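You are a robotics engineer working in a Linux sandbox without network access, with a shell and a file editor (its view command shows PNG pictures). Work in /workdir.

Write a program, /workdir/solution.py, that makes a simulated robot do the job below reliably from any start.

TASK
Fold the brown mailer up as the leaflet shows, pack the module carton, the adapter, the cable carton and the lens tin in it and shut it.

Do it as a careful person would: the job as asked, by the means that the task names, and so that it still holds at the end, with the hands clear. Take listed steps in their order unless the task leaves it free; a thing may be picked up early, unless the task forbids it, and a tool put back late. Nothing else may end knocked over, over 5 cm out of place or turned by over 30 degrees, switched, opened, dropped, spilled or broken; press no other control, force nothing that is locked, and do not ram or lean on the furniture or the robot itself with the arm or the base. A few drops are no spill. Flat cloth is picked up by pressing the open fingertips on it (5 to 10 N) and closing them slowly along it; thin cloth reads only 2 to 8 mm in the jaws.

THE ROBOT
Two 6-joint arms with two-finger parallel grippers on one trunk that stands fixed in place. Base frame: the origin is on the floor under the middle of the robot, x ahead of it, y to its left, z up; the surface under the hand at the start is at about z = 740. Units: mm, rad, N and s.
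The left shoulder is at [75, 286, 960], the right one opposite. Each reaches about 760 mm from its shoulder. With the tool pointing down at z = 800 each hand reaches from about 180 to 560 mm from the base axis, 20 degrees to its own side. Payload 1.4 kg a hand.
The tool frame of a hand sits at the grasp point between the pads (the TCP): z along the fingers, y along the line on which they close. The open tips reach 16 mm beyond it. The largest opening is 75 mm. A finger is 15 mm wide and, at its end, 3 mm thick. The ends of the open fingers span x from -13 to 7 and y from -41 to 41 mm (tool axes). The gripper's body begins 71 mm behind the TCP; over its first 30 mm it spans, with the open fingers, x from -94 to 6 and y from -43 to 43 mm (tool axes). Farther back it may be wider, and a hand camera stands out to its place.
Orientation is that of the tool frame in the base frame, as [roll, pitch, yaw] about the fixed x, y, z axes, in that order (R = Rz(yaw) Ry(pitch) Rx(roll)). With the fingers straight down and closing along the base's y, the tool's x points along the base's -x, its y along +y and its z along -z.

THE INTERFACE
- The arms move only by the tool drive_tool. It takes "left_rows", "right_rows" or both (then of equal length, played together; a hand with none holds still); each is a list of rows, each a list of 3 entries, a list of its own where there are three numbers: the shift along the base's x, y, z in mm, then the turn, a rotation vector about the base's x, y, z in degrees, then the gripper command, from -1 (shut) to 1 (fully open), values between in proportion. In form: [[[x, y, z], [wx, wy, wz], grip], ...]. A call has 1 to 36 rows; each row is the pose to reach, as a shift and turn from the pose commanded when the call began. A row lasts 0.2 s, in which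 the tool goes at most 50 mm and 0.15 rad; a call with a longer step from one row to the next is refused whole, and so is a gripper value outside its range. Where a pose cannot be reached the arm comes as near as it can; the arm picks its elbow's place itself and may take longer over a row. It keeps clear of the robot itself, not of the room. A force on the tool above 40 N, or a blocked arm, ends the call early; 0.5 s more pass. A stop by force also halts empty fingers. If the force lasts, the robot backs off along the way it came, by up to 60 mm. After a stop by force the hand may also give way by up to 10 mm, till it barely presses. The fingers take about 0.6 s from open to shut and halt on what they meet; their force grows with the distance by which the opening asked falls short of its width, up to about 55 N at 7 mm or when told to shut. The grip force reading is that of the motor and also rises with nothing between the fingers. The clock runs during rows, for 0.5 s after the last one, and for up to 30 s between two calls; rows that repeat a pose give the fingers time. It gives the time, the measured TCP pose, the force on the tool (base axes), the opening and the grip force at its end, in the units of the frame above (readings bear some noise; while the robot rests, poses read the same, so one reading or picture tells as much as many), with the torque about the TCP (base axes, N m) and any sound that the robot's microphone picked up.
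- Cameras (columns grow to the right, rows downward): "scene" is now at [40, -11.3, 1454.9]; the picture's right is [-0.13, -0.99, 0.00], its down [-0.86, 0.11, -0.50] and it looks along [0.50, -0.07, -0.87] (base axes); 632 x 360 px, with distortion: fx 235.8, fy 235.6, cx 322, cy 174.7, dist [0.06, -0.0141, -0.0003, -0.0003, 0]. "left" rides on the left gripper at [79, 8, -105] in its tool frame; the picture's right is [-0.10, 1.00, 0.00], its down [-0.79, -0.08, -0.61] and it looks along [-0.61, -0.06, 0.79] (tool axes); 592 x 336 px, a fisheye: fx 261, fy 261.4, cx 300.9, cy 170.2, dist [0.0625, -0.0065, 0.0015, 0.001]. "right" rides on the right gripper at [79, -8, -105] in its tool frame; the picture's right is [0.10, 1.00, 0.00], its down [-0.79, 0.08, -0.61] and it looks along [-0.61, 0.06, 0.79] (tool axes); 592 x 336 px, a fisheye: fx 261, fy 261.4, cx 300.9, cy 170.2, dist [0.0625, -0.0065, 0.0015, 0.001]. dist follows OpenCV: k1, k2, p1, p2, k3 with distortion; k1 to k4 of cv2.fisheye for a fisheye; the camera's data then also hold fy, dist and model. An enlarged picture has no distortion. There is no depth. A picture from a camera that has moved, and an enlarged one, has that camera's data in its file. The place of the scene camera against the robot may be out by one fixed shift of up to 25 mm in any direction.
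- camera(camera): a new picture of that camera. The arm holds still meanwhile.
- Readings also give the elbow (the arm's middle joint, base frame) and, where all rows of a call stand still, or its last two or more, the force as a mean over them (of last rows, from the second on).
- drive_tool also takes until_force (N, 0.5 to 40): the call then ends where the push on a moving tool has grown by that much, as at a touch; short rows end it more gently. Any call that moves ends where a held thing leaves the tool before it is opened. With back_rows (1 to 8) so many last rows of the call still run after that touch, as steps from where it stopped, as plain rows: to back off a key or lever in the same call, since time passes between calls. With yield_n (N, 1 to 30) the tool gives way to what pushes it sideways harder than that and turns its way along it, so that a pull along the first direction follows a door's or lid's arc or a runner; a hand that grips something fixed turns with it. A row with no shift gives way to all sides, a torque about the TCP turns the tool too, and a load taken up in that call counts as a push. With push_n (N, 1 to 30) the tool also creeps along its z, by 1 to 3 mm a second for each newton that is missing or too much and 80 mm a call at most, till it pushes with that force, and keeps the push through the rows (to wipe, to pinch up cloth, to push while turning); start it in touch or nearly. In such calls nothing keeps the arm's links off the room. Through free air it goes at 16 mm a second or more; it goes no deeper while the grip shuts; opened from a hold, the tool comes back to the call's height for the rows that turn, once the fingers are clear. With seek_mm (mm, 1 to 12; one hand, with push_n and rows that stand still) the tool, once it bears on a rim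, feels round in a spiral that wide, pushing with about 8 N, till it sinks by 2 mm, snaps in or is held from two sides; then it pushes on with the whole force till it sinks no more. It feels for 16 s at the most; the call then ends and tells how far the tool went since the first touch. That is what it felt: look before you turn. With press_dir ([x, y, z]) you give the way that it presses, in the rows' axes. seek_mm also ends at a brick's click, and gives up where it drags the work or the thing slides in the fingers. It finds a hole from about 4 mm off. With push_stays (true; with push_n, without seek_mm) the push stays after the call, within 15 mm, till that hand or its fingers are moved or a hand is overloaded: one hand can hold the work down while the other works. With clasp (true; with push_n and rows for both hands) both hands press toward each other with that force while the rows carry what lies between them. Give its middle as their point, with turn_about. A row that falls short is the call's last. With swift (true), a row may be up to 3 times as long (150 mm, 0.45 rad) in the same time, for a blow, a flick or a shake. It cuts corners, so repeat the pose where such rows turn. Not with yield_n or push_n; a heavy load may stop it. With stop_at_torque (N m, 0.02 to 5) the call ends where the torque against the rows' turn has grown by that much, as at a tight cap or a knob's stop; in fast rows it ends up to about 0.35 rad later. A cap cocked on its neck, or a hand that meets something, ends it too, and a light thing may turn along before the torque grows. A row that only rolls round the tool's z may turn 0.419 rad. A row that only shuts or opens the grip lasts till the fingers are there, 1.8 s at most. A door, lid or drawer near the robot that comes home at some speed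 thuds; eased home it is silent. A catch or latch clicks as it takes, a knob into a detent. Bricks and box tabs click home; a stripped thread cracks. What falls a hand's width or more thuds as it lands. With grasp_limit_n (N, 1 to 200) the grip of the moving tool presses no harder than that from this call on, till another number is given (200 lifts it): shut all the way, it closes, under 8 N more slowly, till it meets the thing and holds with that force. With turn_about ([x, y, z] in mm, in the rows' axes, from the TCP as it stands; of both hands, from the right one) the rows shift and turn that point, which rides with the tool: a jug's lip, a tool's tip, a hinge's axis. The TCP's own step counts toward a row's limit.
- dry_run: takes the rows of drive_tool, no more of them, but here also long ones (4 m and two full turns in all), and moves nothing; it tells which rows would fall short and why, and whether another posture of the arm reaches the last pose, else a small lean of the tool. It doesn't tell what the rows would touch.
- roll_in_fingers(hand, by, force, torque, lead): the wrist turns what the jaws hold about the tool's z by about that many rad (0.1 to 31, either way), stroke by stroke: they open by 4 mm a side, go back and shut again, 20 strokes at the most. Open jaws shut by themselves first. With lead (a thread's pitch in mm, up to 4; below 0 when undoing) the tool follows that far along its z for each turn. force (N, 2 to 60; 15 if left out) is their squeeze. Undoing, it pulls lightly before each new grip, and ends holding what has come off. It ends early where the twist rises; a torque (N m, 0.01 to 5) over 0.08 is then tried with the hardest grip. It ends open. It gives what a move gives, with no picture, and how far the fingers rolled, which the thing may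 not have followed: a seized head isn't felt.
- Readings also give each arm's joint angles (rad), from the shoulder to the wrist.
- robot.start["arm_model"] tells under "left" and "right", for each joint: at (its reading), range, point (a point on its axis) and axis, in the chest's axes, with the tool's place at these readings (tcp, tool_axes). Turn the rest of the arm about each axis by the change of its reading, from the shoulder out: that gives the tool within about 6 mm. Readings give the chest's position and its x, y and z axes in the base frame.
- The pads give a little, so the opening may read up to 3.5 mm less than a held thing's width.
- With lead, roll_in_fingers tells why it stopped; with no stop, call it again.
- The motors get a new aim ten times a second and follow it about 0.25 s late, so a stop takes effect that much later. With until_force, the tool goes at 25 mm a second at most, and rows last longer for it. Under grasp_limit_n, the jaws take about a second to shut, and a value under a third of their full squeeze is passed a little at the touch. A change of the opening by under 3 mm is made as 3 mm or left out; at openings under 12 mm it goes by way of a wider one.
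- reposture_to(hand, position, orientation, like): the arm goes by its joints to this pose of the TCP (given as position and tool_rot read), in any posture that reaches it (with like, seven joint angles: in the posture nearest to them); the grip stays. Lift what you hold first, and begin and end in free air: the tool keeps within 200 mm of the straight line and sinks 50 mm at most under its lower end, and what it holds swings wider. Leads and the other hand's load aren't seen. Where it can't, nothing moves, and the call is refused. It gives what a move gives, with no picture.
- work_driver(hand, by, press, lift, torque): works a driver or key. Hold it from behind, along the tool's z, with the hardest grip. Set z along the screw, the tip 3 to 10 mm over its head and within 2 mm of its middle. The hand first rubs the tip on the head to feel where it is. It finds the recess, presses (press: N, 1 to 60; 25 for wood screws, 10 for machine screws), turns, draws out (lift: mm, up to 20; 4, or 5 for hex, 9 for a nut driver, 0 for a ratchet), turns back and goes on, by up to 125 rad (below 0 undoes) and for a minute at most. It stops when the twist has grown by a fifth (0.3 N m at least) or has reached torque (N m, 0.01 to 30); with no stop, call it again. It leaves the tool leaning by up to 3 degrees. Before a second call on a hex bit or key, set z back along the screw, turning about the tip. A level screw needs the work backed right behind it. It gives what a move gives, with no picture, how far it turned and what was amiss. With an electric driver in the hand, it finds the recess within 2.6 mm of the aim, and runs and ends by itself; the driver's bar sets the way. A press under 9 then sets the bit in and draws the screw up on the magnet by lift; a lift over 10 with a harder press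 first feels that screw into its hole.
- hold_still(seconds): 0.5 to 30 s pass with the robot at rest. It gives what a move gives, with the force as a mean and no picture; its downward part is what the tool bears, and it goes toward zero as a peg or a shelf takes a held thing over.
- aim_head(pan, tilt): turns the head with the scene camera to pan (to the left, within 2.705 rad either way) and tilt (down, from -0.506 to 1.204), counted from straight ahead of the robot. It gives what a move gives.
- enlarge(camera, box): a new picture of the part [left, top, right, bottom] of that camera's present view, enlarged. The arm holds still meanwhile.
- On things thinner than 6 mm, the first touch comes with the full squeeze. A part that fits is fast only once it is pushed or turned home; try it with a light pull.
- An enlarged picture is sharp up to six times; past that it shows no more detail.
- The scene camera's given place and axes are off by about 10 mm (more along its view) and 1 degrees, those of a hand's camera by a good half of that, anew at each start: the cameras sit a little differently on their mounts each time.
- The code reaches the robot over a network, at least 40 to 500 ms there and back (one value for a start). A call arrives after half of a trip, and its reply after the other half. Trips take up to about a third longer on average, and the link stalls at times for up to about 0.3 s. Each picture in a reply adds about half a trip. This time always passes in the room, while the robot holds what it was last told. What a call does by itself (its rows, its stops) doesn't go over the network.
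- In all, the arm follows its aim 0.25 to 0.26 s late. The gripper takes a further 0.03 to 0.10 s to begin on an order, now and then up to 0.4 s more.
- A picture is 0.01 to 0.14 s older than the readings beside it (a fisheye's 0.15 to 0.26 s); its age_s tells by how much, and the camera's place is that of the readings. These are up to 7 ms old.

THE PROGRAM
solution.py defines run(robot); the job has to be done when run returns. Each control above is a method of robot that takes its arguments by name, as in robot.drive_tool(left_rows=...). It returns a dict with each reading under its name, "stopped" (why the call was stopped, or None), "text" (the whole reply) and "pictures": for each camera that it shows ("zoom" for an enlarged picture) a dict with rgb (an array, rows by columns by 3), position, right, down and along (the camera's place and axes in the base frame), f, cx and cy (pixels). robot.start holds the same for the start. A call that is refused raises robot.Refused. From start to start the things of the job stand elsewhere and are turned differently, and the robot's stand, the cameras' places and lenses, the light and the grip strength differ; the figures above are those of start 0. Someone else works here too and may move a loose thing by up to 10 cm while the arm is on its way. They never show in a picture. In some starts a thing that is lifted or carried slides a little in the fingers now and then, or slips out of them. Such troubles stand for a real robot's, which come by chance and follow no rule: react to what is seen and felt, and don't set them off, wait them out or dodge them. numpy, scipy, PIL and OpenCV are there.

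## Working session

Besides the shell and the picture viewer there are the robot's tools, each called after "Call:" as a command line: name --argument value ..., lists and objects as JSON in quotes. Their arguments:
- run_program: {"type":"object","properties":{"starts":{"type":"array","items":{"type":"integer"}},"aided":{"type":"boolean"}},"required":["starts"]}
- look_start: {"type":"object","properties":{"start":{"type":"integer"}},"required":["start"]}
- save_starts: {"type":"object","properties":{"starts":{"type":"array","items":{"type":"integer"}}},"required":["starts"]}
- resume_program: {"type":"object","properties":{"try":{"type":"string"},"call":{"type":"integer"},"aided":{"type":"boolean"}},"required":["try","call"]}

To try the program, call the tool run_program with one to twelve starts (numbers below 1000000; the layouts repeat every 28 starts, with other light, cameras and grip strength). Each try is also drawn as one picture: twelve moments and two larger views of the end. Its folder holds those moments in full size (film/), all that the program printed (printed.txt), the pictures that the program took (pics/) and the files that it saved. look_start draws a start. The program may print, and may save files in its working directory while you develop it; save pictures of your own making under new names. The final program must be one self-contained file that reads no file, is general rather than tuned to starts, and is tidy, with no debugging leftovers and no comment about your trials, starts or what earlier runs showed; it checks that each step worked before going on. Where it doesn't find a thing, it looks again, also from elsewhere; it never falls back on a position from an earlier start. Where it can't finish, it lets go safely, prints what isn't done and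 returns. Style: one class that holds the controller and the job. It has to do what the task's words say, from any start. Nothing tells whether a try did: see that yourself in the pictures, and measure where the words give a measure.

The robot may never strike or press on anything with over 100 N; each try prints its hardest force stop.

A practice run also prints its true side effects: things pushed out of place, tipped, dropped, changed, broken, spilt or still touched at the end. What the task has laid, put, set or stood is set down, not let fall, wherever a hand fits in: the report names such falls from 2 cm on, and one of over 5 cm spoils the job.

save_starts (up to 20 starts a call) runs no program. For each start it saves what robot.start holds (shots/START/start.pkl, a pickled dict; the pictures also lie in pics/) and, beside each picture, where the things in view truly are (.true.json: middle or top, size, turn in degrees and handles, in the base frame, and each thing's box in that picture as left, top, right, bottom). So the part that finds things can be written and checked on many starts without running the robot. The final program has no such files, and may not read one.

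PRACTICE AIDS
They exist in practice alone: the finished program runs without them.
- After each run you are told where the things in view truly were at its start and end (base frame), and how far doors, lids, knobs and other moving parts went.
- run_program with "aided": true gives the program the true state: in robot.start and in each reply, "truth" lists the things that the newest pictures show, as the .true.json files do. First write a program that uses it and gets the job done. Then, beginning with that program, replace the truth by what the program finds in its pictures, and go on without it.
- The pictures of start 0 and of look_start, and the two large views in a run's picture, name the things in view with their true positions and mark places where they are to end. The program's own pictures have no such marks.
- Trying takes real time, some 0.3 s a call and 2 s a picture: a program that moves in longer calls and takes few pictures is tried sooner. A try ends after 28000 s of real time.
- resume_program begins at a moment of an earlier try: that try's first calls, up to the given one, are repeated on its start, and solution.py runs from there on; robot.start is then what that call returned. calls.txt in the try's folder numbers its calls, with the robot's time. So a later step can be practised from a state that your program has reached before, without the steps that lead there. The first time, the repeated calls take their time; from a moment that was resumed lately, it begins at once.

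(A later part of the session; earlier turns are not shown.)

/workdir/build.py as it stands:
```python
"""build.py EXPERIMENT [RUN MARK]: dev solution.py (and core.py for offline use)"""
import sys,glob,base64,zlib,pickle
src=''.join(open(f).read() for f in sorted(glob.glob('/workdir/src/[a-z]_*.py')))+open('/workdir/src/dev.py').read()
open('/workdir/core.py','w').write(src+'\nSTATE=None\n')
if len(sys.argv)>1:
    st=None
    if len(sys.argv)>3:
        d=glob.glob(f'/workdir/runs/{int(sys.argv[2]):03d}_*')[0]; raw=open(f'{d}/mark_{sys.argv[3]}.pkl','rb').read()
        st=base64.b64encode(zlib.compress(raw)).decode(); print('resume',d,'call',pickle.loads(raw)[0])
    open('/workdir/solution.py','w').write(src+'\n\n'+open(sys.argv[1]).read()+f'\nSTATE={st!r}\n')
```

```bash
cd /workdir && ls && wc -l src/* x.py fake.py g3.py build.py && cat src/a_head.py
```

```text
a1.py
a2.py
a3.py
a4.py
a5.py
build.py
core.py
e1.py
fake.py
g3.py
geo.py
lib.py
model.py
mont.py
off.py
pics
reach.py
runs
shots
solution.py
src
start0
t1.py
tmp
v.py
x.py
  295 src/a_head.py
  255 src/b_ctl.py
   54 src/c_fold.py
   86 src/dev.py
   21 x.py
   26 fake.py
  130 g3.py
   10 build.py
  877 total
"""Folds a roll-end mailer from its flat blank, packs four things in it and shuts it.

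Lengths are in mm and angles in degrees, but for joint angles and rotation vectors (rad).
A pose is a 4x4 matrix. A hand's pose is that of its fingertips. The mailer's frame has its
origin in the middle of the floor panel, u along the front wall, v toward the lid and w up.
"""
from collections import namedtuple

import cv2
import numpy as np
from scipy.optimize import least_squares
from scipy.spatial.transform import Rotation

HANDS = ("left", "right")
SIDE = {"left": -1, "right": 1}
JOINTS = [0, 1, 3, 4, 5, 6]
TIP = 16.0
LAG = np.radians([0.2, 0.45, 0.45, 0.45, 0.4, 0.35])
STIFFNESS = np.array([80.0, 80.0, 80.0, 10.0, 10.0, 10.0])
OPENING = 76.0
CARD = 3.0

HALF_OUTLINE = [
    (0, -102.8), (5.5, -104.3), (9.5, -108.3), (11, -113.8), (95, -113.8), (95, -112.2),
    (121.6, -110.3), (146.3, -96.3), (146.3, -63), (142.8, -59.3), (142.8, -58), (156.2, -58),
    (156.2, -53.8), (218, -50.8), (218, -41), (220.8, -38.5), (220.8, -21), (218, -18.5),
    (218, 18.5), (220.8, 21), (220.8, 38.5), (218, 41), (218, 50.8), (156.2, 53.8), (156.2, 58),
    (142.8, 58), (142.8, 59.3), (146.3, 63), (146.3, 96.5), (121.6, 110.6), (95, 112.5),
    (95, 114.7), (87.3, 114.7), (87.3, 117.3), (94.8, 118.4), (102.8, 122.2), (110.6, 128.2),
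    (120.2, 138.6), (127.4, 148.8), (135.6, 163.4), (135.6, 200.6), (87.3, 217.8), (87.3, 224.2),
    (82.3, 224.2), (82.3, 254), (80.6, 263), (76, 270), (69.6, 274.4), (61, 276.2)]
OUTLINE = np.array(HALF_OUTLINE + [(-u, v) for u, v in HALF_OUTLINE[:0:-1]], float)

Arm = namedtuple("Arm", "at limits points axes tip")
View = namedtuple("View", "rgb pose focal centre dist model")
Crease = namedtuple("Crease", "origin out up")


class Trouble(Exception):
    """A step cannot be done."""


# ---------------------------------------------------------------- poses

def turn(vector):
    return cv2.Rodrigues(np.asarray(vector, float))[0]


def turn_vector(rotation):
    return Rotation.from_matrix(rotation).as_rotvec()


def rot_x(degrees):
    return turn([np.radians(degrees), 0, 0])


def rot_y(degrees):
    return turn([0, np.radians(degrees), 0])


def rot_z(degrees):
    return turn([0, 0, np.radians(degrees)])


def pose(rotation=np.eye(3), at=(0, 0, 0)):
    matrix = np.eye(4)
    matrix[:3, :3], matrix[:3, 3] = rotation, at
    return matrix


def invert(matrix):
    return pose(matrix[:3, :3].T, -matrix[:3, :3].T @ matrix[:3, 3])


def carry(matrix, points):
    return np.asarray(points, float) @ matrix[:3, :3].T + matrix[:3, 3]


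def nudge(six):
    return pose(turn(six[3:6]), six[:3])


def gap_between(start, end):
    """Shift and rotation vector that lead from one pose to another."""
    return end[:3, 3] - start[:3, 3], turn_vector(end[:3, :3] @ start[:3, :3].T)


def blend(start, end, share):
    shift, spin = gap_between(start, end)
    return pose(turn(spin * share) @ start[:3, :3], start[:3, 3] + shift * share)


def squared(matrix):
    left, _, right = np.linalg.svd(matrix)
    return left @ right


def unit(vector):
    vector = np.asarray(vector, float)
    return vector / (np.linalg.norm(vector, axis=-1, keepdims=True) + 1e-12)


def heading(matrix):
    return np.degrees(np.arctan2(matrix[1, 0], matrix[0, 0]))


def wrap(degrees):
    return (degrees + 180) % 360 - 180


def aim(along, camera_side):
    """Hand rotation with the fingers along one direction and the camera toward another."""
    z = unit(along)
    y = unit(np.cross(z, camera_side))
    return np.column_stack([np.cross(y, z), y, z])


def lean(degrees, toward, camera_side=(0, -1, 0)):
    """Hand rotation with the fingers off plumb, pointing to a bearing counted from v toward -u."""
    return aim(rot_z(toward) @ rot_x(degrees) @ (0, 0, -1), camera_side)


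def swung(crease, degrees):
    """Direction from a crease along its panel at that fold, and the way the panel moves there."""
    c, s = np.cos(np.radians(degrees)), np.sin(np.radians(degrees))
    out, up = np.array(crease.out, float), np.array(crease.up, float)
    return c * out + s * up, c * up - s * out


def pad_tip(rotation, grip, side):
    """The end of the pad of that finger which is on the given side, in the hand's frame."""
    return np.array([0, np.sign(rotation[:, 1] @ side) * (grip + 1) * OPENING / 4, 0])


# ---------------------------------------------------------------- arms

def make_arm(model, chest):
    tool = pose(squared(np.array(model["tool_axes"]).T), np.add(model["tcp"], chest))
    return Arm(np.array(model["at"])[JOINTS], np.array(model["range"])[JOINTS],
               np.array(model["point"])[JOINTS] + chest, unit(np.array(model["axis"])[JOINTS]),
               tool @ pose(at=(0, 0, TIP)))


def chain(arm, angles):
    """Fingertip pose, and a point on and the direction of each joint's axis."""
    link, points, axes = np.eye(4), np.empty((6, 3)), np.empty((6, 3))
    for i in range(6):
        points[i], axes[i] = carry(link, arm.points[i]), link[:3, :3] @ arm.axes[i]
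        rotation = turn(arm.axes[i] * (angles[i] - arm.at[i]))
        link = link @ pose(rotation, arm.points[i] - rotation @ arm.points[i])
    return link @ arm.tip, points, axes


def forward(arm, angles):
    return chain(arm, angles)[0]


def jacobian(arm, angles):
    tip, points, axes = chain(arm, angles)
    return tip, np.vstack([np.cross(axes, tip[:3, 3] - points).T, axes.T])


def inverse(arm, goal, angles, margin=0.03):
    """Joint angles near the given ones that reach the goal, or None."""
    weight = np.array([1, 1, 1, 200, 200, 200.0])
    low, high = arm.limits[:, 0] + margin, arm.limits[:, 1] - margin
    for _ in range(40):
        tip, jac = jacobian(arm, angles)
        error = np.concatenate(gap_between(tip, goal)) * weight
        if np.abs(error).max() < 0.05:
            return angles
        jac = jac * weight[:, None]
        step = np.linalg.solve(jac.T @ jac + 25 * np.eye(6), jac.T @ error)
        angles = np.clip(angles + step * min(1, 0.4 / np.abs(step).max()), low, high)
    return None


# ---------------------------------------------------------------- pictures

def make_view(picture):
    axes = squared(np.array([picture["right"], picture["down"], picture["along"]], float).T)
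    return View(picture["rgb"], pose(axes, picture["position"]),
                np.array([picture["f"], picture.get("fy", picture["f"])]),
                np.array([picture["cx"], picture["cy"]]), picture.get("dist"), picture.get("model"))


def project(view, points, camera=None):
    """Pixels of points in the base frame."""
    local = carry(invert(view.pose if camera is None else camera), points)
    k = view.dist
    if view.model == "fisheye":
        radius = np.hypot(local[..., 0], local[..., 1]) + 1e-9
        t = np.arctan2(radius, local[..., 2])
        bent = t * (1 + t**2 * (k[0] + t**2 * (k[1] + t**2 * (k[2] + t**2 * k[3]))))
        flat = local[..., :2] * (bent / radius)[..., None]
    else:
        flat = local[..., :2] / np.maximum(local[..., 2:], 1e-3)
        if view.model:
            r2 = np.minimum((flat**2).sum(-1, keepdims=True), 4)
            flat = flat * (1 + k[0] * r2 + k[1] * r2**2 + k[4] * r2**3)
    return flat * view.focal + view.centre


def sample(image, pixels):
    pixels = np.clip(pixels, -1e4, 1e4).astype(np.float32)
    return cv2.remap(image, pixels[..., 0], pixels[..., 1], cv2.INTER_LINEAR)


def top_view(view, corner, size, step, height):
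    """The picture laid on a level plane; rows run along x and columns along y."""
    x, y = np.meshgrid(np.arange(0, size[0], step), np.arange(0, size[1], step), indexing="ij")
    grid = np.stack([x + corner[0], y + corner[1], np.full(x.shape, height)], -1)
    return sample(view.rgb, project(view, grid))


def card_map(rgb):
    """+1 on brown card, -1 on the green mat, 0 elsewhere."""
    r, g, b = np.moveaxis(rgb.astype(np.float32), -1, 0)
    total = r + g + b + 30
    brown = ((r - g) / total > 0.015) & ((g - b) / total > 0.02) & (b > 0.35 * r) & (total > 150)
    green = ((g - r) / total > 0.03) & (g > b) & (total > 110)
    return brown.astype(np.float32) - green


def outline_marks(polygon, step=5.0):
    """Points along an anticlockwise outline, with its direction and outward normal there."""
    points, along = [], []
    for start, end in zip(polygon, np.roll(polygon, -1, 0)):
        length = np.linalg.norm(end - start)
        if length >= 7:
            count = max(1, int((length - 3) / step))
            shares = (1.5 + (length - 3) * (np.arange(count) + 0.5) / count) / length
            points += [start + (end - start) * share for share in shares]
            along += [(end - start) / length] * count
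    points, along = np.array(points), np.array(along)
    zero = np.zeros(len(points))
    return np.c_[points, zero], np.c_[along, zero], np.c_[along[:, 1], -along[:, 0], zero]


def find_card_edges(view, points, along, outward, reach):
    """Looks across each expected edge for a step from card to mat."""
    pixels = project(view, points)
    tangent = project(view, points + along) - pixels
    normal = unit(np.c_[tangent[:, 1], -tangent[:, 0]])
    normal *= np.sign((normal * (project(view, points + outward) - pixels)).sum(1))[:, None]
    steps = np.arange(-reach - 4, reach + 4.01, 0.5)
    image = cv2.GaussianBlur(view.rgb.astype(np.float32), (0, 0), 0.7)
    strip = sample(image, pixels[:, None] + normal[:, None] * steps[None, :, None])
    kind = card_map(strip)
    fall = strip[:, 6:-10, 0] - strip[:, 10:-6, 0]
    score = fall / (strip[:, 6:-10, 0] + 20) * (kind[:, 2:-14] > 0) * (kind[:, 16:] < 0)
    rows, best = np.arange(len(points)), score.argmax(1)
    found = (score[rows, best] > 0.05) & (best > 0) & (best < score.shape[1] - 1)
    best = np.clip(best, 1, score.shape[1] - 2)
    a, b, c = (fall[rows, best + k] for k in (-1, 0, 1))
    offset = steps[8:-8][best] + 0.5 * np.clip(0.5 * (a - c) / np.minimum(a - 2 * b + c, -1e-6), -1, 1)
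    return found, (pixels + normal * offset[:, None])[found], normal[found]


def blank_marks(blank):
    points, along, outward = outline_marks(OUTLINE)
    return (carry(blank, points + (0, 0, CARD / 2)), along @ blank[:3, :3].T,
            outward @ blank[:3, :3].T)


def locate_camera(view, blank):
    """The camera's pose as the flat blank shows it, with the covariance of that; or None."""
    points, along, outward = blank_marks(blank)
    kind = cv2.GaussianBlur(card_map(view.rgb), (0, 0), 2)
    probes = np.stack([points - 7 * outward, points + 7 * outward])
    swings = np.radians(np.arange(-7.5, 7.6, 1.25))

    def contrast(camera):
        inside, outside = sample(kind, project(view, probes, camera))
        return (np.maximum(inside, 0) * np.maximum(-outside, 0)).sum()

    view = view._replace(pose=max((view.pose @ pose(turn([a, b, c])) for a in swings for b in swings
                                   for c in swings[2:-2:2]), key=contrast))
    for reach in np.array([14, 10, 6, 3, 3]) * max(1, view.focal[0] / 400):
        found, pixels, normal = find_card_edges(view, points, along, outward, round(reach))
        if found.sum() < 50:
            return None

        def misfit(six):
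            seen = project(view, points[found], view.pose @ nudge(six))
            return np.r_[((seen - pixels) * normal).sum(1), six[:3] * 0.03, six[3:] * 6]

        fit = least_squares(misfit, np.zeros(6), loss="cauchy", f_scale=max(0.5, reach / 6),
                            x_scale=[1, 1, 1, 0.01, 0.01, 0.01])
        view = view._replace(pose=view.pose @ nudge(fit.x))
    if np.median(np.abs(fit.fun)) > 0.5:
        return None
    return view.pose, np.linalg.inv(fit.jac.T @ fit.jac + 1e-6 * np.eye(6))
```

```bash
cd /workdir && cat src/b_ctl.py src/c_fold.py
```

```text
class Packer:
    """The controller of both arms and the job."""

    def __init__(self, robot):
        self.robot = robot
        self.reading = robot.start
        chest = np.array(robot.start["chest position"])
        self.arms = {h: make_arm(robot.start["arm_model"][h], chest) for h in HANDS}
        self.offset = {h: np.zeros(6) for h in HANDS}
        self.mount = {h: invert(self.read_pose(h)) @ make_view(robot.start["pictures"][h]).pose
                      for h in HANDS}
        self.head_fix = np.eye(4)
        self.table = 740.0
        self.box = None
        self.grip = {h: 1.0 for h in HANDS}
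        self.sent, self.wanted, self.push, self.lead = {}, {}, {}, {}
        for hand in HANDS:
            self.forget_aim(hand)

    # ------------------------------------------------------------ moving

    def read_angles(self, hand):
        return np.array(self.reading[hand + "_joint angles"])[JOINTS]

    def read_pose(self, hand):
        rotation = Rotation.from_euler("xyz", self.reading[hand + "_tool_rot"]).as_matrix()
        return pose(rotation, self.reading[hand + "_position"]) @ pose(at=(0, 0, TIP))

    def actual(self, hand):
        """Where the fingertips are, by the calibrated arm."""
        return forward(self.arms[hand], self.read_angles(hand) + self.offset[hand])

    def goal(self, hand):
        """Where the fingertips were last sent."""
        return forward(self.arms[hand], self.wanted[hand] + self.offset[hand])

    def forget_aim(self, hand):
        self.wanted[hand] = self.read_angles(hand)
        self.sent[hand] = forward(self.arms[hand], self.wanted[hand])
        self.push[hand], self.lead[hand] = np.zeros(3), np.zeros(6)

    def solve(self, hand, goal, near=None, margin=0.03):
        """Joint readings at which the fingertips are truly at the goal, or None."""
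        arm, offset = self.arms[hand], self.offset[hand]
        arm = arm._replace(at=arm.at - offset)
        return inverse(arm, goal, self.wanted[hand] if near is None else near, margin)

    def plan(self, ways, speed):
        """Rows of (joint angles, push, grip) for each hand, through the ways' stations in step."""
        rows = {h: [] for h in ways}
        state = {h: (self.goal(h), self.push[h], self.grip[h]) for h in ways}
        angles = dict(self.wanted)
        for index in range(max(len(way) for way in ways.values())):
            ends, count = {}, 1
            for hand, way in ways.items():
                station = way[min(index, len(way) - 1)]
                start, push, grip = state[hand]
                ends[hand] = (station.get("pose", start), np.array(station.get("push", push), float),
                              station.get("grip", grip))
                shift, spin = gap_between(start, ends[hand][0])
                need = (np.linalg.norm(shift) + 2 * np.linalg.norm(ends[hand][1] - push)) / speed
                need = max(need, np.linalg.norm(spin) / min(0.11, 0.012 * speed),
                           station.get("rows", 3 * abs(ends[hand][2] - grip) / 2))
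                count = max(count, int(np.ceil(need - 1e-6)))
            for hand in ways:
                (start, push, grip), (end, end_push, end_grip) = state[hand], ends[hand]
                for share in np.arange(1, count + 1) / count:
                    angles[hand] = self.solve(hand, blend(start, end, share), angles[hand])
                    if angles[hand] is None:
                        raise Trouble(f"the {hand} hand cannot reach {np.round(end[:3, 3])}")
                    rows[hand].append((angles[hand], push + (end_push - push) * share,
                                       grip + (end_grip - grip) * share))
                state[hand] = ends[hand]
        return rows

    def command(self, hand, angles, push):
        """The pose to ask for: it leads the joints' friction and winds them up for the push."""
        arm = self.arms[hand]
        self.lead[hand] = np.clip(self.lead[hand] + 3 * (angles - self.wanted[hand]), -LAG, LAG)
        self.wanted[hand], self.push[hand] = angles, push
        wind_up = jacobian(arm, angles)[1][:3].T @ push / 1000 / STIFFNESS
        asked = np.clip(angles + self.lead[hand] + wind_up, arm.limits[:, 0] + 0.015,
                        arm.limits[:, 1] - 0.015)
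        return forward(arm, asked)

    def move(self, speed=30.0, **ways):
        """Leads hands through stations, at `speed` mm a row. A station is a dict that may give
        a pose, a push (N, base axes) to exert there, a grip and a least number of rows."""
        rows = self.plan(ways, speed)
        asked, last = {h: [] for h in ways}, dict(self.sent)
        for step in zip(*rows.values()):
            ends = {h: self.command(h, angles, push) for h, (angles, push, _) in zip(ways, step)}
            gaps = [gap_between(last[h], ends[h]) for h in ways]
            count = 1 + int(max(max(np.linalg.norm(a) / 46, np.linalg.norm(b) / 0.14) for a, b in gaps))
            for hand, (_, _, grip) in zip(ways, step):
                asked[hand] += [(blend(last[hand], ends[hand], (k + 1) / count), grip) for k in range(count)]
            last = ends
        self.send(asked)

    def send(self, asked, **options):
        back = pose(at=(0, 0, -TIP))
        count = len(next(iter(asked.values())))
        for first in range(0, count, 36):
            for hand, rows in asked.items():
                origin, table = self.sent[hand] @ back, []
                for tip, grip in rows[first:first + 36]:
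                    shift, spin = gap_between(origin, tip @ back)
                    table.append([shift.tolist(), np.degrees(spin).tolist(), float(np.clip(grip, -1, 1))])
                options[hand + "_rows"] = table
                self.sent[hand], self.grip[hand] = tip, grip
            self.reading = self.robot.drive_tool(**options)
            if self.reading["stopped"] or "out of reach" in self.reading["text"]:
                for hand in HANDS:
                    self.forget_aim(hand)
                raise Trouble("a move was cut short: " + self.reading["text"])

    def settle(self, *hands, within=1.0):
        """Trims the command of free hands until they read what was wanted."""
        for _ in range(3):
            asked = {}
            for hand in hands:
                shift, spin = gap_between(self.actual(hand), self.goal(hand))
                if np.linalg.norm(shift) > within:
                    sent = self.sent[hand]
                    asked[hand] = [(pose(sent[:3, :3], sent[:3, 3] + 0.8 * shift), self.grip[hand])]
            if not asked:
                return
            self.send(asked)

    def park(self, *hands):
        """Lifts the hands and takes them out of the head camera's way."""
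        ways = {}
        for hand in hands or HANDS:
            now = self.goal(hand)
            aside = pose(aim((0, 0, -1), (-1, 0, 0)), (250, -SIDE[hand] * 400, self.table + 220))
            high = blend(now, aside, 0.3)
            high[2, 3] = max(high[2, 3], self.table + 150)
            ways[hand] = [dict(pose=high, push=(0, 0, 0)), dict(pose=aside)]
        self.move(speed=40, **ways)

    # ------------------------------------------------------------ looking

    def look(self, camera="scene"):
        view = make_view(self.robot.camera(camera=camera)["pictures"][camera])
        if camera == "scene":
            self.scene = view
            return view._replace(pose=view.pose @ self.head_fix)
        return view._replace(pose=self.actual(camera) @ self.mount[camera])

    def zoom(self, points):
        """An enlarged head picture that holds the points."""
        pixels = project(self.scene, points, self.scene.pose @ self.head_fix)
        height, width = self.scene.rgb.shape[:2]
        middle = (pixels.min(0) + pixels.max(0)) / 2
        half = np.array([width, height]) / 2 * np.clip((np.ptp(pixels, axis=0) / (width, height)).max(), 1 / 6, 1)
        middle = np.clip(middle, half, (width, height) - half)
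        box = [int(round(edge)) for edge in np.r_[middle - half, middle + half]]
        view = make_view(self.robot.enlarge(camera="scene", box=box)["pictures"]["zoom"])
        return view._replace(pose=view.pose @ self.head_fix)

    def search_blank(self):
        """The flat blank's rough pose, by matching its shape anywhere on the table."""
        step, corner, half = 4.0, (-100, -800), 75
        kind = card_map(top_view(self.look(), corner, (1300, 1600), step, self.table))
        best = (0, None)
        for yaw in range(0, 360, 3):
            corners = carry(pose(rot_z(yaw)), np.c_[OUTLINE, 0 * OUTLINE[:, 0]])
            shape = np.zeros((2 * half + 1,) * 2, np.float32)
            cv2.fillPoly(shape, [np.int32(np.round(corners[:, 1::-1] / step)) + half], 1)
            area = shape.sum()
            shape = 2 * shape - cv2.dilate(shape, np.ones((11, 11)))
            score = cv2.matchTemplate(np.maximum(kind, 0), shape, cv2.TM_CCORR) / area
            cell = np.array(np.unravel_index(score.argmax(), score.shape))
            if score.max() > best[0]:
                at = (cell + half) * step + corner
                best = (score.max(), pose(rot_z(yaw), (*at, self.table + CARD / 2)))
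        return best[1] if best[0] > 0.55 else None

    def around_blank(self, margin=25):
        rim = OUTLINE + margin * unit(OUTLINE - (0, 60))
        return carry(self.box, np.c_[rim, 0 * rim[:, 0]])

    def calibrate(self):
        """Finds the joints' zero errors and the cameras' seats from views of the flat blank."""
        head = self.zoom(self.around_blank(45))
        head_seen = locate_camera(head, self.box)
        if head_seen is None:
            raise Trouble("the flat mailer cannot be made out")
        seen = {h: [] for h in HANDS}
        middle = carry(self.box, (0, 50, 0))
        # ahead, outward, height, yaw, lean forward, lean inward
        for x, y, z, yaw, ahead, inward in [
                (-60, 150, 130, 20, 0, 0), (-40, 130, 90, 75, 15, 30), (-90, 150, 80, -15, 30, 35),
                (-70, 190, 110, 40, -15, 5), (20, 210, 90, 100, 25, 10), (-120, 140, 100, 10, 25, -12),
                (-40, 170, 70, 60, -5, 45), (-50, 140, 80, -30, 5, 15)]:
            ways = {}
            for hand in HANDS:
                s = SIDE[hand]
                rotation = rot_x(s * inward) @ rot_y(-ahead) @ rot_z(s * yaw) @ aim((0, 0, -1), (-1, 0, 0))
                at = np.array([min(middle[0], 470) + x, 0.5 * middle[1] - s * y, self.table + z])
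                for _ in range(8):
                    try:
                        way = [dict(pose=pose(rotation, at))]
                        if self.solve(hand, way[0]["pose"], margin=0.12) is not None:
                            self.plan({hand: way}, 30)
                            ways[hand] = way
                            break
                    except Trouble:
                        pass
                    at += (-10, -s * 15, 0)
            if ways:
                self.move(**{h: way + [dict(rows=1)] for h, way in ways.items()})
            for hand in ways:
                found = locate_camera(self.look(hand), self.box)
                if found is not None:
                    seen[hand].append((self.read_angles(hand), *found))
        if min(len(views) for views in seen.values()) < 4:
            raise Trouble("the hands' cameras do not see the flat mailer")
        self.fit_calibration(seen, head.pose, head_seen[0])

    def fit_calibration(self, seen, head_read, head_seen):
        spread = np.r_[([0.025] * 6 + [4] * 3 + [0.01] * 3) * 2, 30, 30, 2, 0.05]
        play = np.diag([0.8] * 3 + [0.003] * 3) ** 2
        whiten = {h: [np.linalg.inv(np.linalg.cholesky(cov + play)) for _, _, cov in seen[h]] for h in HANDS}

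        def world(x):
            blank = pose(turn([0, 0, x[27]]) @ self.box[:3, :3], self.box[:3, 3] + x[24:27])
            return blank @ invert(self.box)

        def misfit(x):
            parts = [x / spread]
            for hand, own in zip(HANDS, (x[:12], x[12:24])):
                for (angles, camera, _), weight in zip(seen[hand], whiten[hand]):
                    model = forward(self.arms[hand], angles + own[:6]) @ self.mount[hand] @ nudge(own[6:])
                    error = invert(world(x) @ camera) @ model
                    parts.append(weight @ np.r_[error[:3, 3], turn_vector(error[:3, :3])])
            return np.concatenate(parts)

        fit = least_squares(misfit, np.zeros(28), x_scale=spread, loss="soft_l1", f_scale=2)
        for hand, own in zip(HANDS, (fit.x[:12], fit.x[12:24])):
            self.offset[hand], self.mount[hand] = own[:6], self.mount[hand] @ nudge(own[6:])
        self.head_fix = invert(head_read) @ world(fit.x) @ head_seen
        self.box = world(fit.x) @ self.box
        self.table = self.box[2, 3] - CARD / 2
        self.note("calibration", [len(seen[h]) for h in HANDS], np.degrees(self.offset["left"]), np.degrees(self.offset["right"]), fit.x[6:9], fit.x[18:21], fit.fun[28:].std(), self.box[:3, 3], heading(self.box))

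    def get_ready(self):
        self.park()
        for pan, tilt in [(0, 1.0), (0.4, 0.9), (-0.4, 0.9)]:
            self.reading = self.robot.aim_head(pan=pan, tilt=tilt)
            self.box = self.search_blank()
            if self.box is not None:
                return self.calibrate()
        raise Trouble("the flat mailer is not in sight")


    # ------------------------------------------------------------ working on the mailer

    def at(self, rotation, point, part=(0, 0, 0), push=None, **more):
        """A station in the mailer's frame that brings a part of the hand to a point."""
        if push is not None:
            more["push"] = self.box[:3, :3] @ push
        return dict(pose=self.box @ pose(rotation, np.subtract(point, rotation @ part)), **more)

    def where(self, hand, part=(0, 0, 0)):
        return carry(invert(self.box) @ self.actual(hand), part)

    def on_arc(self, rotation, crease, degrees, radius, part=(0, 0, 0), inward=0, onward=0, **more):
        """A station on a panel's outer face, pushing toward the crease and on round it."""
        along, normal = swung(crease, degrees)
        return self.at(rotation, crease.origin + radius * along - CARD / 2 * normal, part,
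                       onward * normal - inward * along, **more)

    def fold_felt(self, hand, crease, part=(0, 0, 0)):
        """How far a panel is folded whose outer face the hand bears on."""
        arm = self.where(hand, part) - crease.origin
        out, up = arm @ crease.out, arm @ crease.up
        return (np.degrees(np.arctan2(up, out) + CARD / 2 / np.hypot(up, out)) + 90) % 360 - 90

    def hold(self, hand, rotation, point, force, grip=-1):
        """Presses the card to the table."""
        point = np.array([*point, 3.5])
        self.move(**{hand: [self.at(rotation, point + (0, 0, 45), grip=grip), self.at(rotation, point + (0, 0, 10))]})
        self.move(speed=6, **{hand: [self.at(rotation, point), dict(push=(0, 0, -force))]})

    def let_go(self, hand, height=40):
        self.move(speed=10, **{hand: [dict(push=(0, 0, 0)), dict(pose=pose(at=(0, 0, height)) @ self.goal(hand))]})

    def meet_edge(self, hand, rotation, grip, edge, out, force):
        """Sets a pad on the table beside a flat panel and pushes it against the panel's edge."""
        part, edge, out = pad_tip(rotation, grip, out), np.array([*edge, -1.0]), np.array(out, float)
        self.move(**{hand: [self.at(rotation, edge + 11 * out + (0, 0, 35), part, grip=grip),
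                            self.at(rotation, edge + 11 * out + (0, 0, 10), part)]})
        self.move(speed=3, **{hand: [self.at(rotation, edge + 11 * out, part, (0, 0, -1.5)),
                                     self.at(rotation, edge, part),
                                     self.at(rotation, edge, part, -force * out - (0, 0, 1.5))]})
        return part

    def press_fold(self, hand, crease, degrees, part=(0, 0, 0), limit=12, seconds=6):
        """Bears on a panel until it is folded that far, and gives the crease time to set."""
        normal = self.box[:3, :3] @ swung(crease, degrees)[1]
        for _ in range(5):
            short = degrees - self.fold_felt(hand, crease, part)
            self.note('   short', short, self.push[hand] @ normal)
            if short < 3 or self.push[hand] @ normal > limit:
                break
            self.move(speed=3, **{hand: [dict(push=self.push[hand] + normal * min(0.16 * short, 2.5))]})
        self.reading = self.robot.hold_still(seconds=seconds)
        return self.fold_felt(hand, crease, part)
```

```bash
cd /workdir && cat src/dev.py x.py build.py fake.py
```

```text
    def note(self, *a):
        print(f"[{self.robot.n}]", *[np.round(x, 2).tolist() if isinstance(x, (np.ndarray, float, np.floating)) else x for x in a])

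    def mark(self, name):
        import pickle
        d = {k: v for k, v in self.__dict__.items() if k != 'robot'}
        d['reading'] = {k: v for k, v in d['reading'].items() if k != 'pictures'}
        d['arms'] = {h: tuple(a) for h, a in d['arms'].items()}
        d['scene'] = tuple(d['scene']._replace(rgb=d['scene'].rgb * 0))
        pickle.dump((self.robot.n, d), open(f'mark_{name}.pkl', 'wb'))
        print('MARK', name, 'call', self.robot.n, 'clock', self.reading.get('clock'))

    def state(self, **k):
        pass

    def tell(self, label='', hands=HANDS, pic=False):
        if pic: self.snap()
        s = ' '.join(f"{k}={v:.0f}" for k, v in sorted(self.robot.fresh.items()) if abs(v) > 0.6)
        m = [x for x in self.robot.truth or [] if x['name'] == 'brown mailer']
        if m: s += f" box{m[0]['centre']} {m[0]['yaw']:.0f} t{m[0]['tilt']}"
        for h in hands:
            B = invert(self.box)
            s += f" | {h[0]} at{np.round(carry(B, self.actual(h)[:3, 3]), 1).tolist()} err{np.round(B[:3,:3] @ (self.actual(h)[:3, 3] - self.goal(h)[:3, 3]), 1).tolist()} F{np.round(B[:3,:3] @ self.reading[h + '_force']).astype(int).tolist()}"
        print(f"[{self.robot.n}] {label}: {s}".replace(', ', ','))

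    def snap(self):
        return self.zoom(carry(self.box, [(-230, -130, 0), (230, -130, 0), (-150, 200, 60), (150, 200, 60)]))


class Proxy:
    def __init__(self, robot, n=0):
        self._r, self.n, self.start, self.Refused, self.truth, self.log = robot, n, robot.start, robot.Refused, robot.start.get('truth'), []
        self.known, self.fresh = {}, {}
    def __getattr__(self, name):
        f = getattr(self._r, name)
        def call(**k):
            self.n += 1
            r = f(**k)
            self.truth = r.get('truth', self.truth)
            if 'truth' in r:
                self.fresh = {short(x['name']): x['now'] for x in r['truth'] if 'now' in x}; self.known.update(self.fresh)
            self.log.append((self.n, name, k, {a: b for a, b in r.items() if a != 'pictures'}))
            for line in r['text'].split('\n'):
                if any(w in line.lower() for w in ('sound', 'click', 'thud', 'heard', 'crack')): print(f'[{self.n}] SOUND', line)
            return r
        return call


def run(robot):
    import pickle, base64, zlib, traceback, time
    t0 = time.time()
    if STATE:
        n, d = pickle.loads(zlib.decompress(base64.b64decode(STATE)))
        p = Packer.__new__(Packer); p.__dict__.update(d); p.robot = Proxy(robot, n)
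        p.arms = {h: Arm(*a) for h, a in p.arms.items()}; p.scene = View(*p.scene)
    else:
        p = Packer(Proxy(robot))
    try:
        experiment(p)
    except Exception:
        print(traceback.format_exc()[-1800:])
    pickle.dump(p.robot.log, open('log.pkl', 'wb'))
    print('real time', round(time.time() - t0), 'cpu', round(time.process_time()))


def mkst(p):
    def st(R, at, push=None, off=(0, 0, 0), **k):
        B = p.box
        if push is not None: k['push'] = B[:3, :3] @ np.array(push, float)
        return dict(pose=B @ pose(R, np.array(at, float) - R @ np.array(off, float)), **k)
    return st

def ang(p, name):
    return p.robot.fresh.get(name, float('nan'))

def short(name):
    name = name.replace('brown mailer ', '')
    for a, b in [('left ', 'l'), ('right ', 'r'), ('lid wing', 'W'), ('wall top', 'T'), ('outer wall', 'O'), ('inner wall', 'I'), ('front ear', 'fe'), ('back ear', 'be'), ('front wall', 'F'), ('back wall', 'B'), ('tuck flap', 'K'), ('lid', 'L')]:
        name = name.replace(a, b)
    return name

def refit(p):
    p.park(); v = p.snap(); cam = locate_camera(v, p.box)
    if cam:
        b = v.pose @ invert(cam[0]) @ p.box; p.box = pose(rot_z(heading(b)), (*b[:2, 3], p.table + 1.5))
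    p.note('box', cam is not None, p.box[:3, 3], heading(p.box))
def experiment(p):
    B=p.box
    # floor lift
    p.hold('left',lean(42,-83,(-1,0,0)),(-25,76),16); p.tell('hold',['left'])
    R=lean(18,0,(1,0,0)); back=Crease(np.array([55,56.5,0]),(0,-1,0),(0,0,1))
    part=p.meet_edge('right',R,0.3,(55,-113.8),(0,-1,0),3.5); p.tell('edge',['right'])
    for t,r,n,f in [(3,170,3.5,0.5),(8,170,3.5,1),(16,169,3,1.5),(30,168,2.5,1.5),(45,166,2,1.5),(56,163,1,1.5)]:
        p.state(B=0); p.move(speed=5 if t<10 else 9,right=[p.on_arc(R,back,t,r,part,n,f)]); p.tell(f'to {t}',['right'])
    p.robot.hold_still(seconds=5)
    p.move(speed=10,right=[p.on_arc(R,back,t,r,part) for t,r in[(45,165),(30,170),(22,185)]]); p.tell('down',[])
    p.let_go('left',50); p.tell('free',[]); p.mark('vee')
    p.move(right=[p.at(R,(72,-150,70),part)])
    RL=lean(30,-80)
    p.move(left=[p.at(RL,(-45,40,75)),p.at(RL,(-45,22,40))])
    p.move(speed=6,left=[p.at(RL,(-45,17,20)),p.at(RL,(-45,15,3.5)),dict(push=(0,0,-22))]); p.state(B=35); p.tell('floor down',['left']); p.mark('floor')
    front=Crease(np.array([72,-56.5,0]),(0,-1,0),(0,0,1))
    part=p.meet_edge('right',R,0.3,(72,-113.8),(0,-1,0),5.5); p.tell('edge',['right'])
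    for t,r,n,f in [(6,57,5.5,1),(14,57,5.5,2.5),(24,57,5.5,3.5),(40,57,4,3.5),(60,52,2,3.5),(85,45,0,4),(105,44,0,4),(125,44,0,4),(150,44,0,4)]:
        p.state(F=t); p.move(speed=4,right=[p.on_arc(R,front,t,r,part,n,f)]); p.tell(f'to {t} felt {p.fold_felt("right",front,part):.0f}',['right'])
    print('felt',p.press_fold('right',front,152,part)); p.tell('set',[])
    p.move(speed=8,right=[p.on_arc(R,front,t,r,part) for t,r in[(125,46),(100,48),(70,55),(65,85)]]); p.state(F=90); p.tell('done',[]); p.mark('front')
"""build.py EXPERIMENT [RUN MARK]: dev solution.py (and core.py for offline use)"""
import sys,glob,base64,zlib,pickle
src=''.join(open(f).read() for f in sorted(glob.glob('/workdir/src/[a-z]_*.py')))+open('/workdir/src/dev.py').read()
open('/workdir/core.py','w').write(src+'\nSTATE=None\n')
if len(sys.argv)>1:
    st=None
    if len(sys.argv)>3:
        d=glob.glob(f'/workdir/runs/{int(sys.argv[2]):03d}_*')[0]; raw=open(f'{d}/mark_{sys.argv[3]}.pkl','rb').read()
        st=base64.b64encode(zlib.compress(raw)).decode(); print('resume',d,'call',pickle.loads(raw)[0])
    open('/workdir/solution.py','w').write(src+'\n\n'+open(sys.argv[1]).read()+f'\nSTATE={st!r}\n')
"""offline check of solution.py: a perfect robot that only follows its commands.
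fake.py [v] [pic:i,j,k]  The experiment may call p.state(F=90,...) to tell the card's angles."""
import sys,runpy,pickle,base64,zlib,numpy as np,os
sys.path.insert(0,'/workdir'); import g3
os.chdir('/workdir/tmp')
g=runpy.run_path('/workdir/solution.py')
n,d=pickle.loads(zlib.decompress(base64.b64decode(g['STATE'])))
P=g['Packer']; p=P.__new__(P); p.__dict__.update(d); p.arms={h:g['Arm'](*a) for h,a in p.arms.items()}
class R:
    n=0; truth=[]; known={}
    def hold_still(s,**k): return p.reading
p.robot=R(); frames=[]; A={}
def S(): return {h:(p.goal(h),p.grip[h],p.wanted[h]+p.offset[h]) for h in g3.HANDS}
def send(asked,**k):
    for h,rows in asked.items():
        p.sent[h],p.grip[h]=rows[-1]
        q=np.zeros(7); q[g['JOINTS']]=p.wanted[h]; p.reading[h+'_joint angles']=q
    frames.append((S(),dict(A),p.box.copy())); cmd={h:(p.sent[h],p.grip[h],g['inverse'](p.arms[h],p.sent[h],p.wanted[h],0)) for h in g3.HANDS}; gap=g3.hands_gap(cmd); bg=min(g3.body_gap(h,*v) for h,v in cmd.items())
    if 'v' in sys.argv or gap<20 or bg<15: print(len(frames)-1,*[f"{h[0]}{len(r)} {np.round(p.wanted[h],1)}" for h,r in asked.items()],g3.report(*frames[-1],lim=2),f'cmd {gap:.0f} body {bg:.0f}')
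p.send=send; p.tell=p.mark=p.snap=p.look=lambda *a,**k:None
p.state=lambda **k:A.update(k)
G=g['experiment'].__globals__; G['refit']=lambda p:p.park(); G['ang']=lambda p,n:float(A.get(n,0.))
try: g['experiment'](p); print('ok',len(frames))
finally:
    for a in sys.argv:
        if a.startswith('pic:'): g3.show([frames[int(i)] for i in a[4:].split(',')])
```

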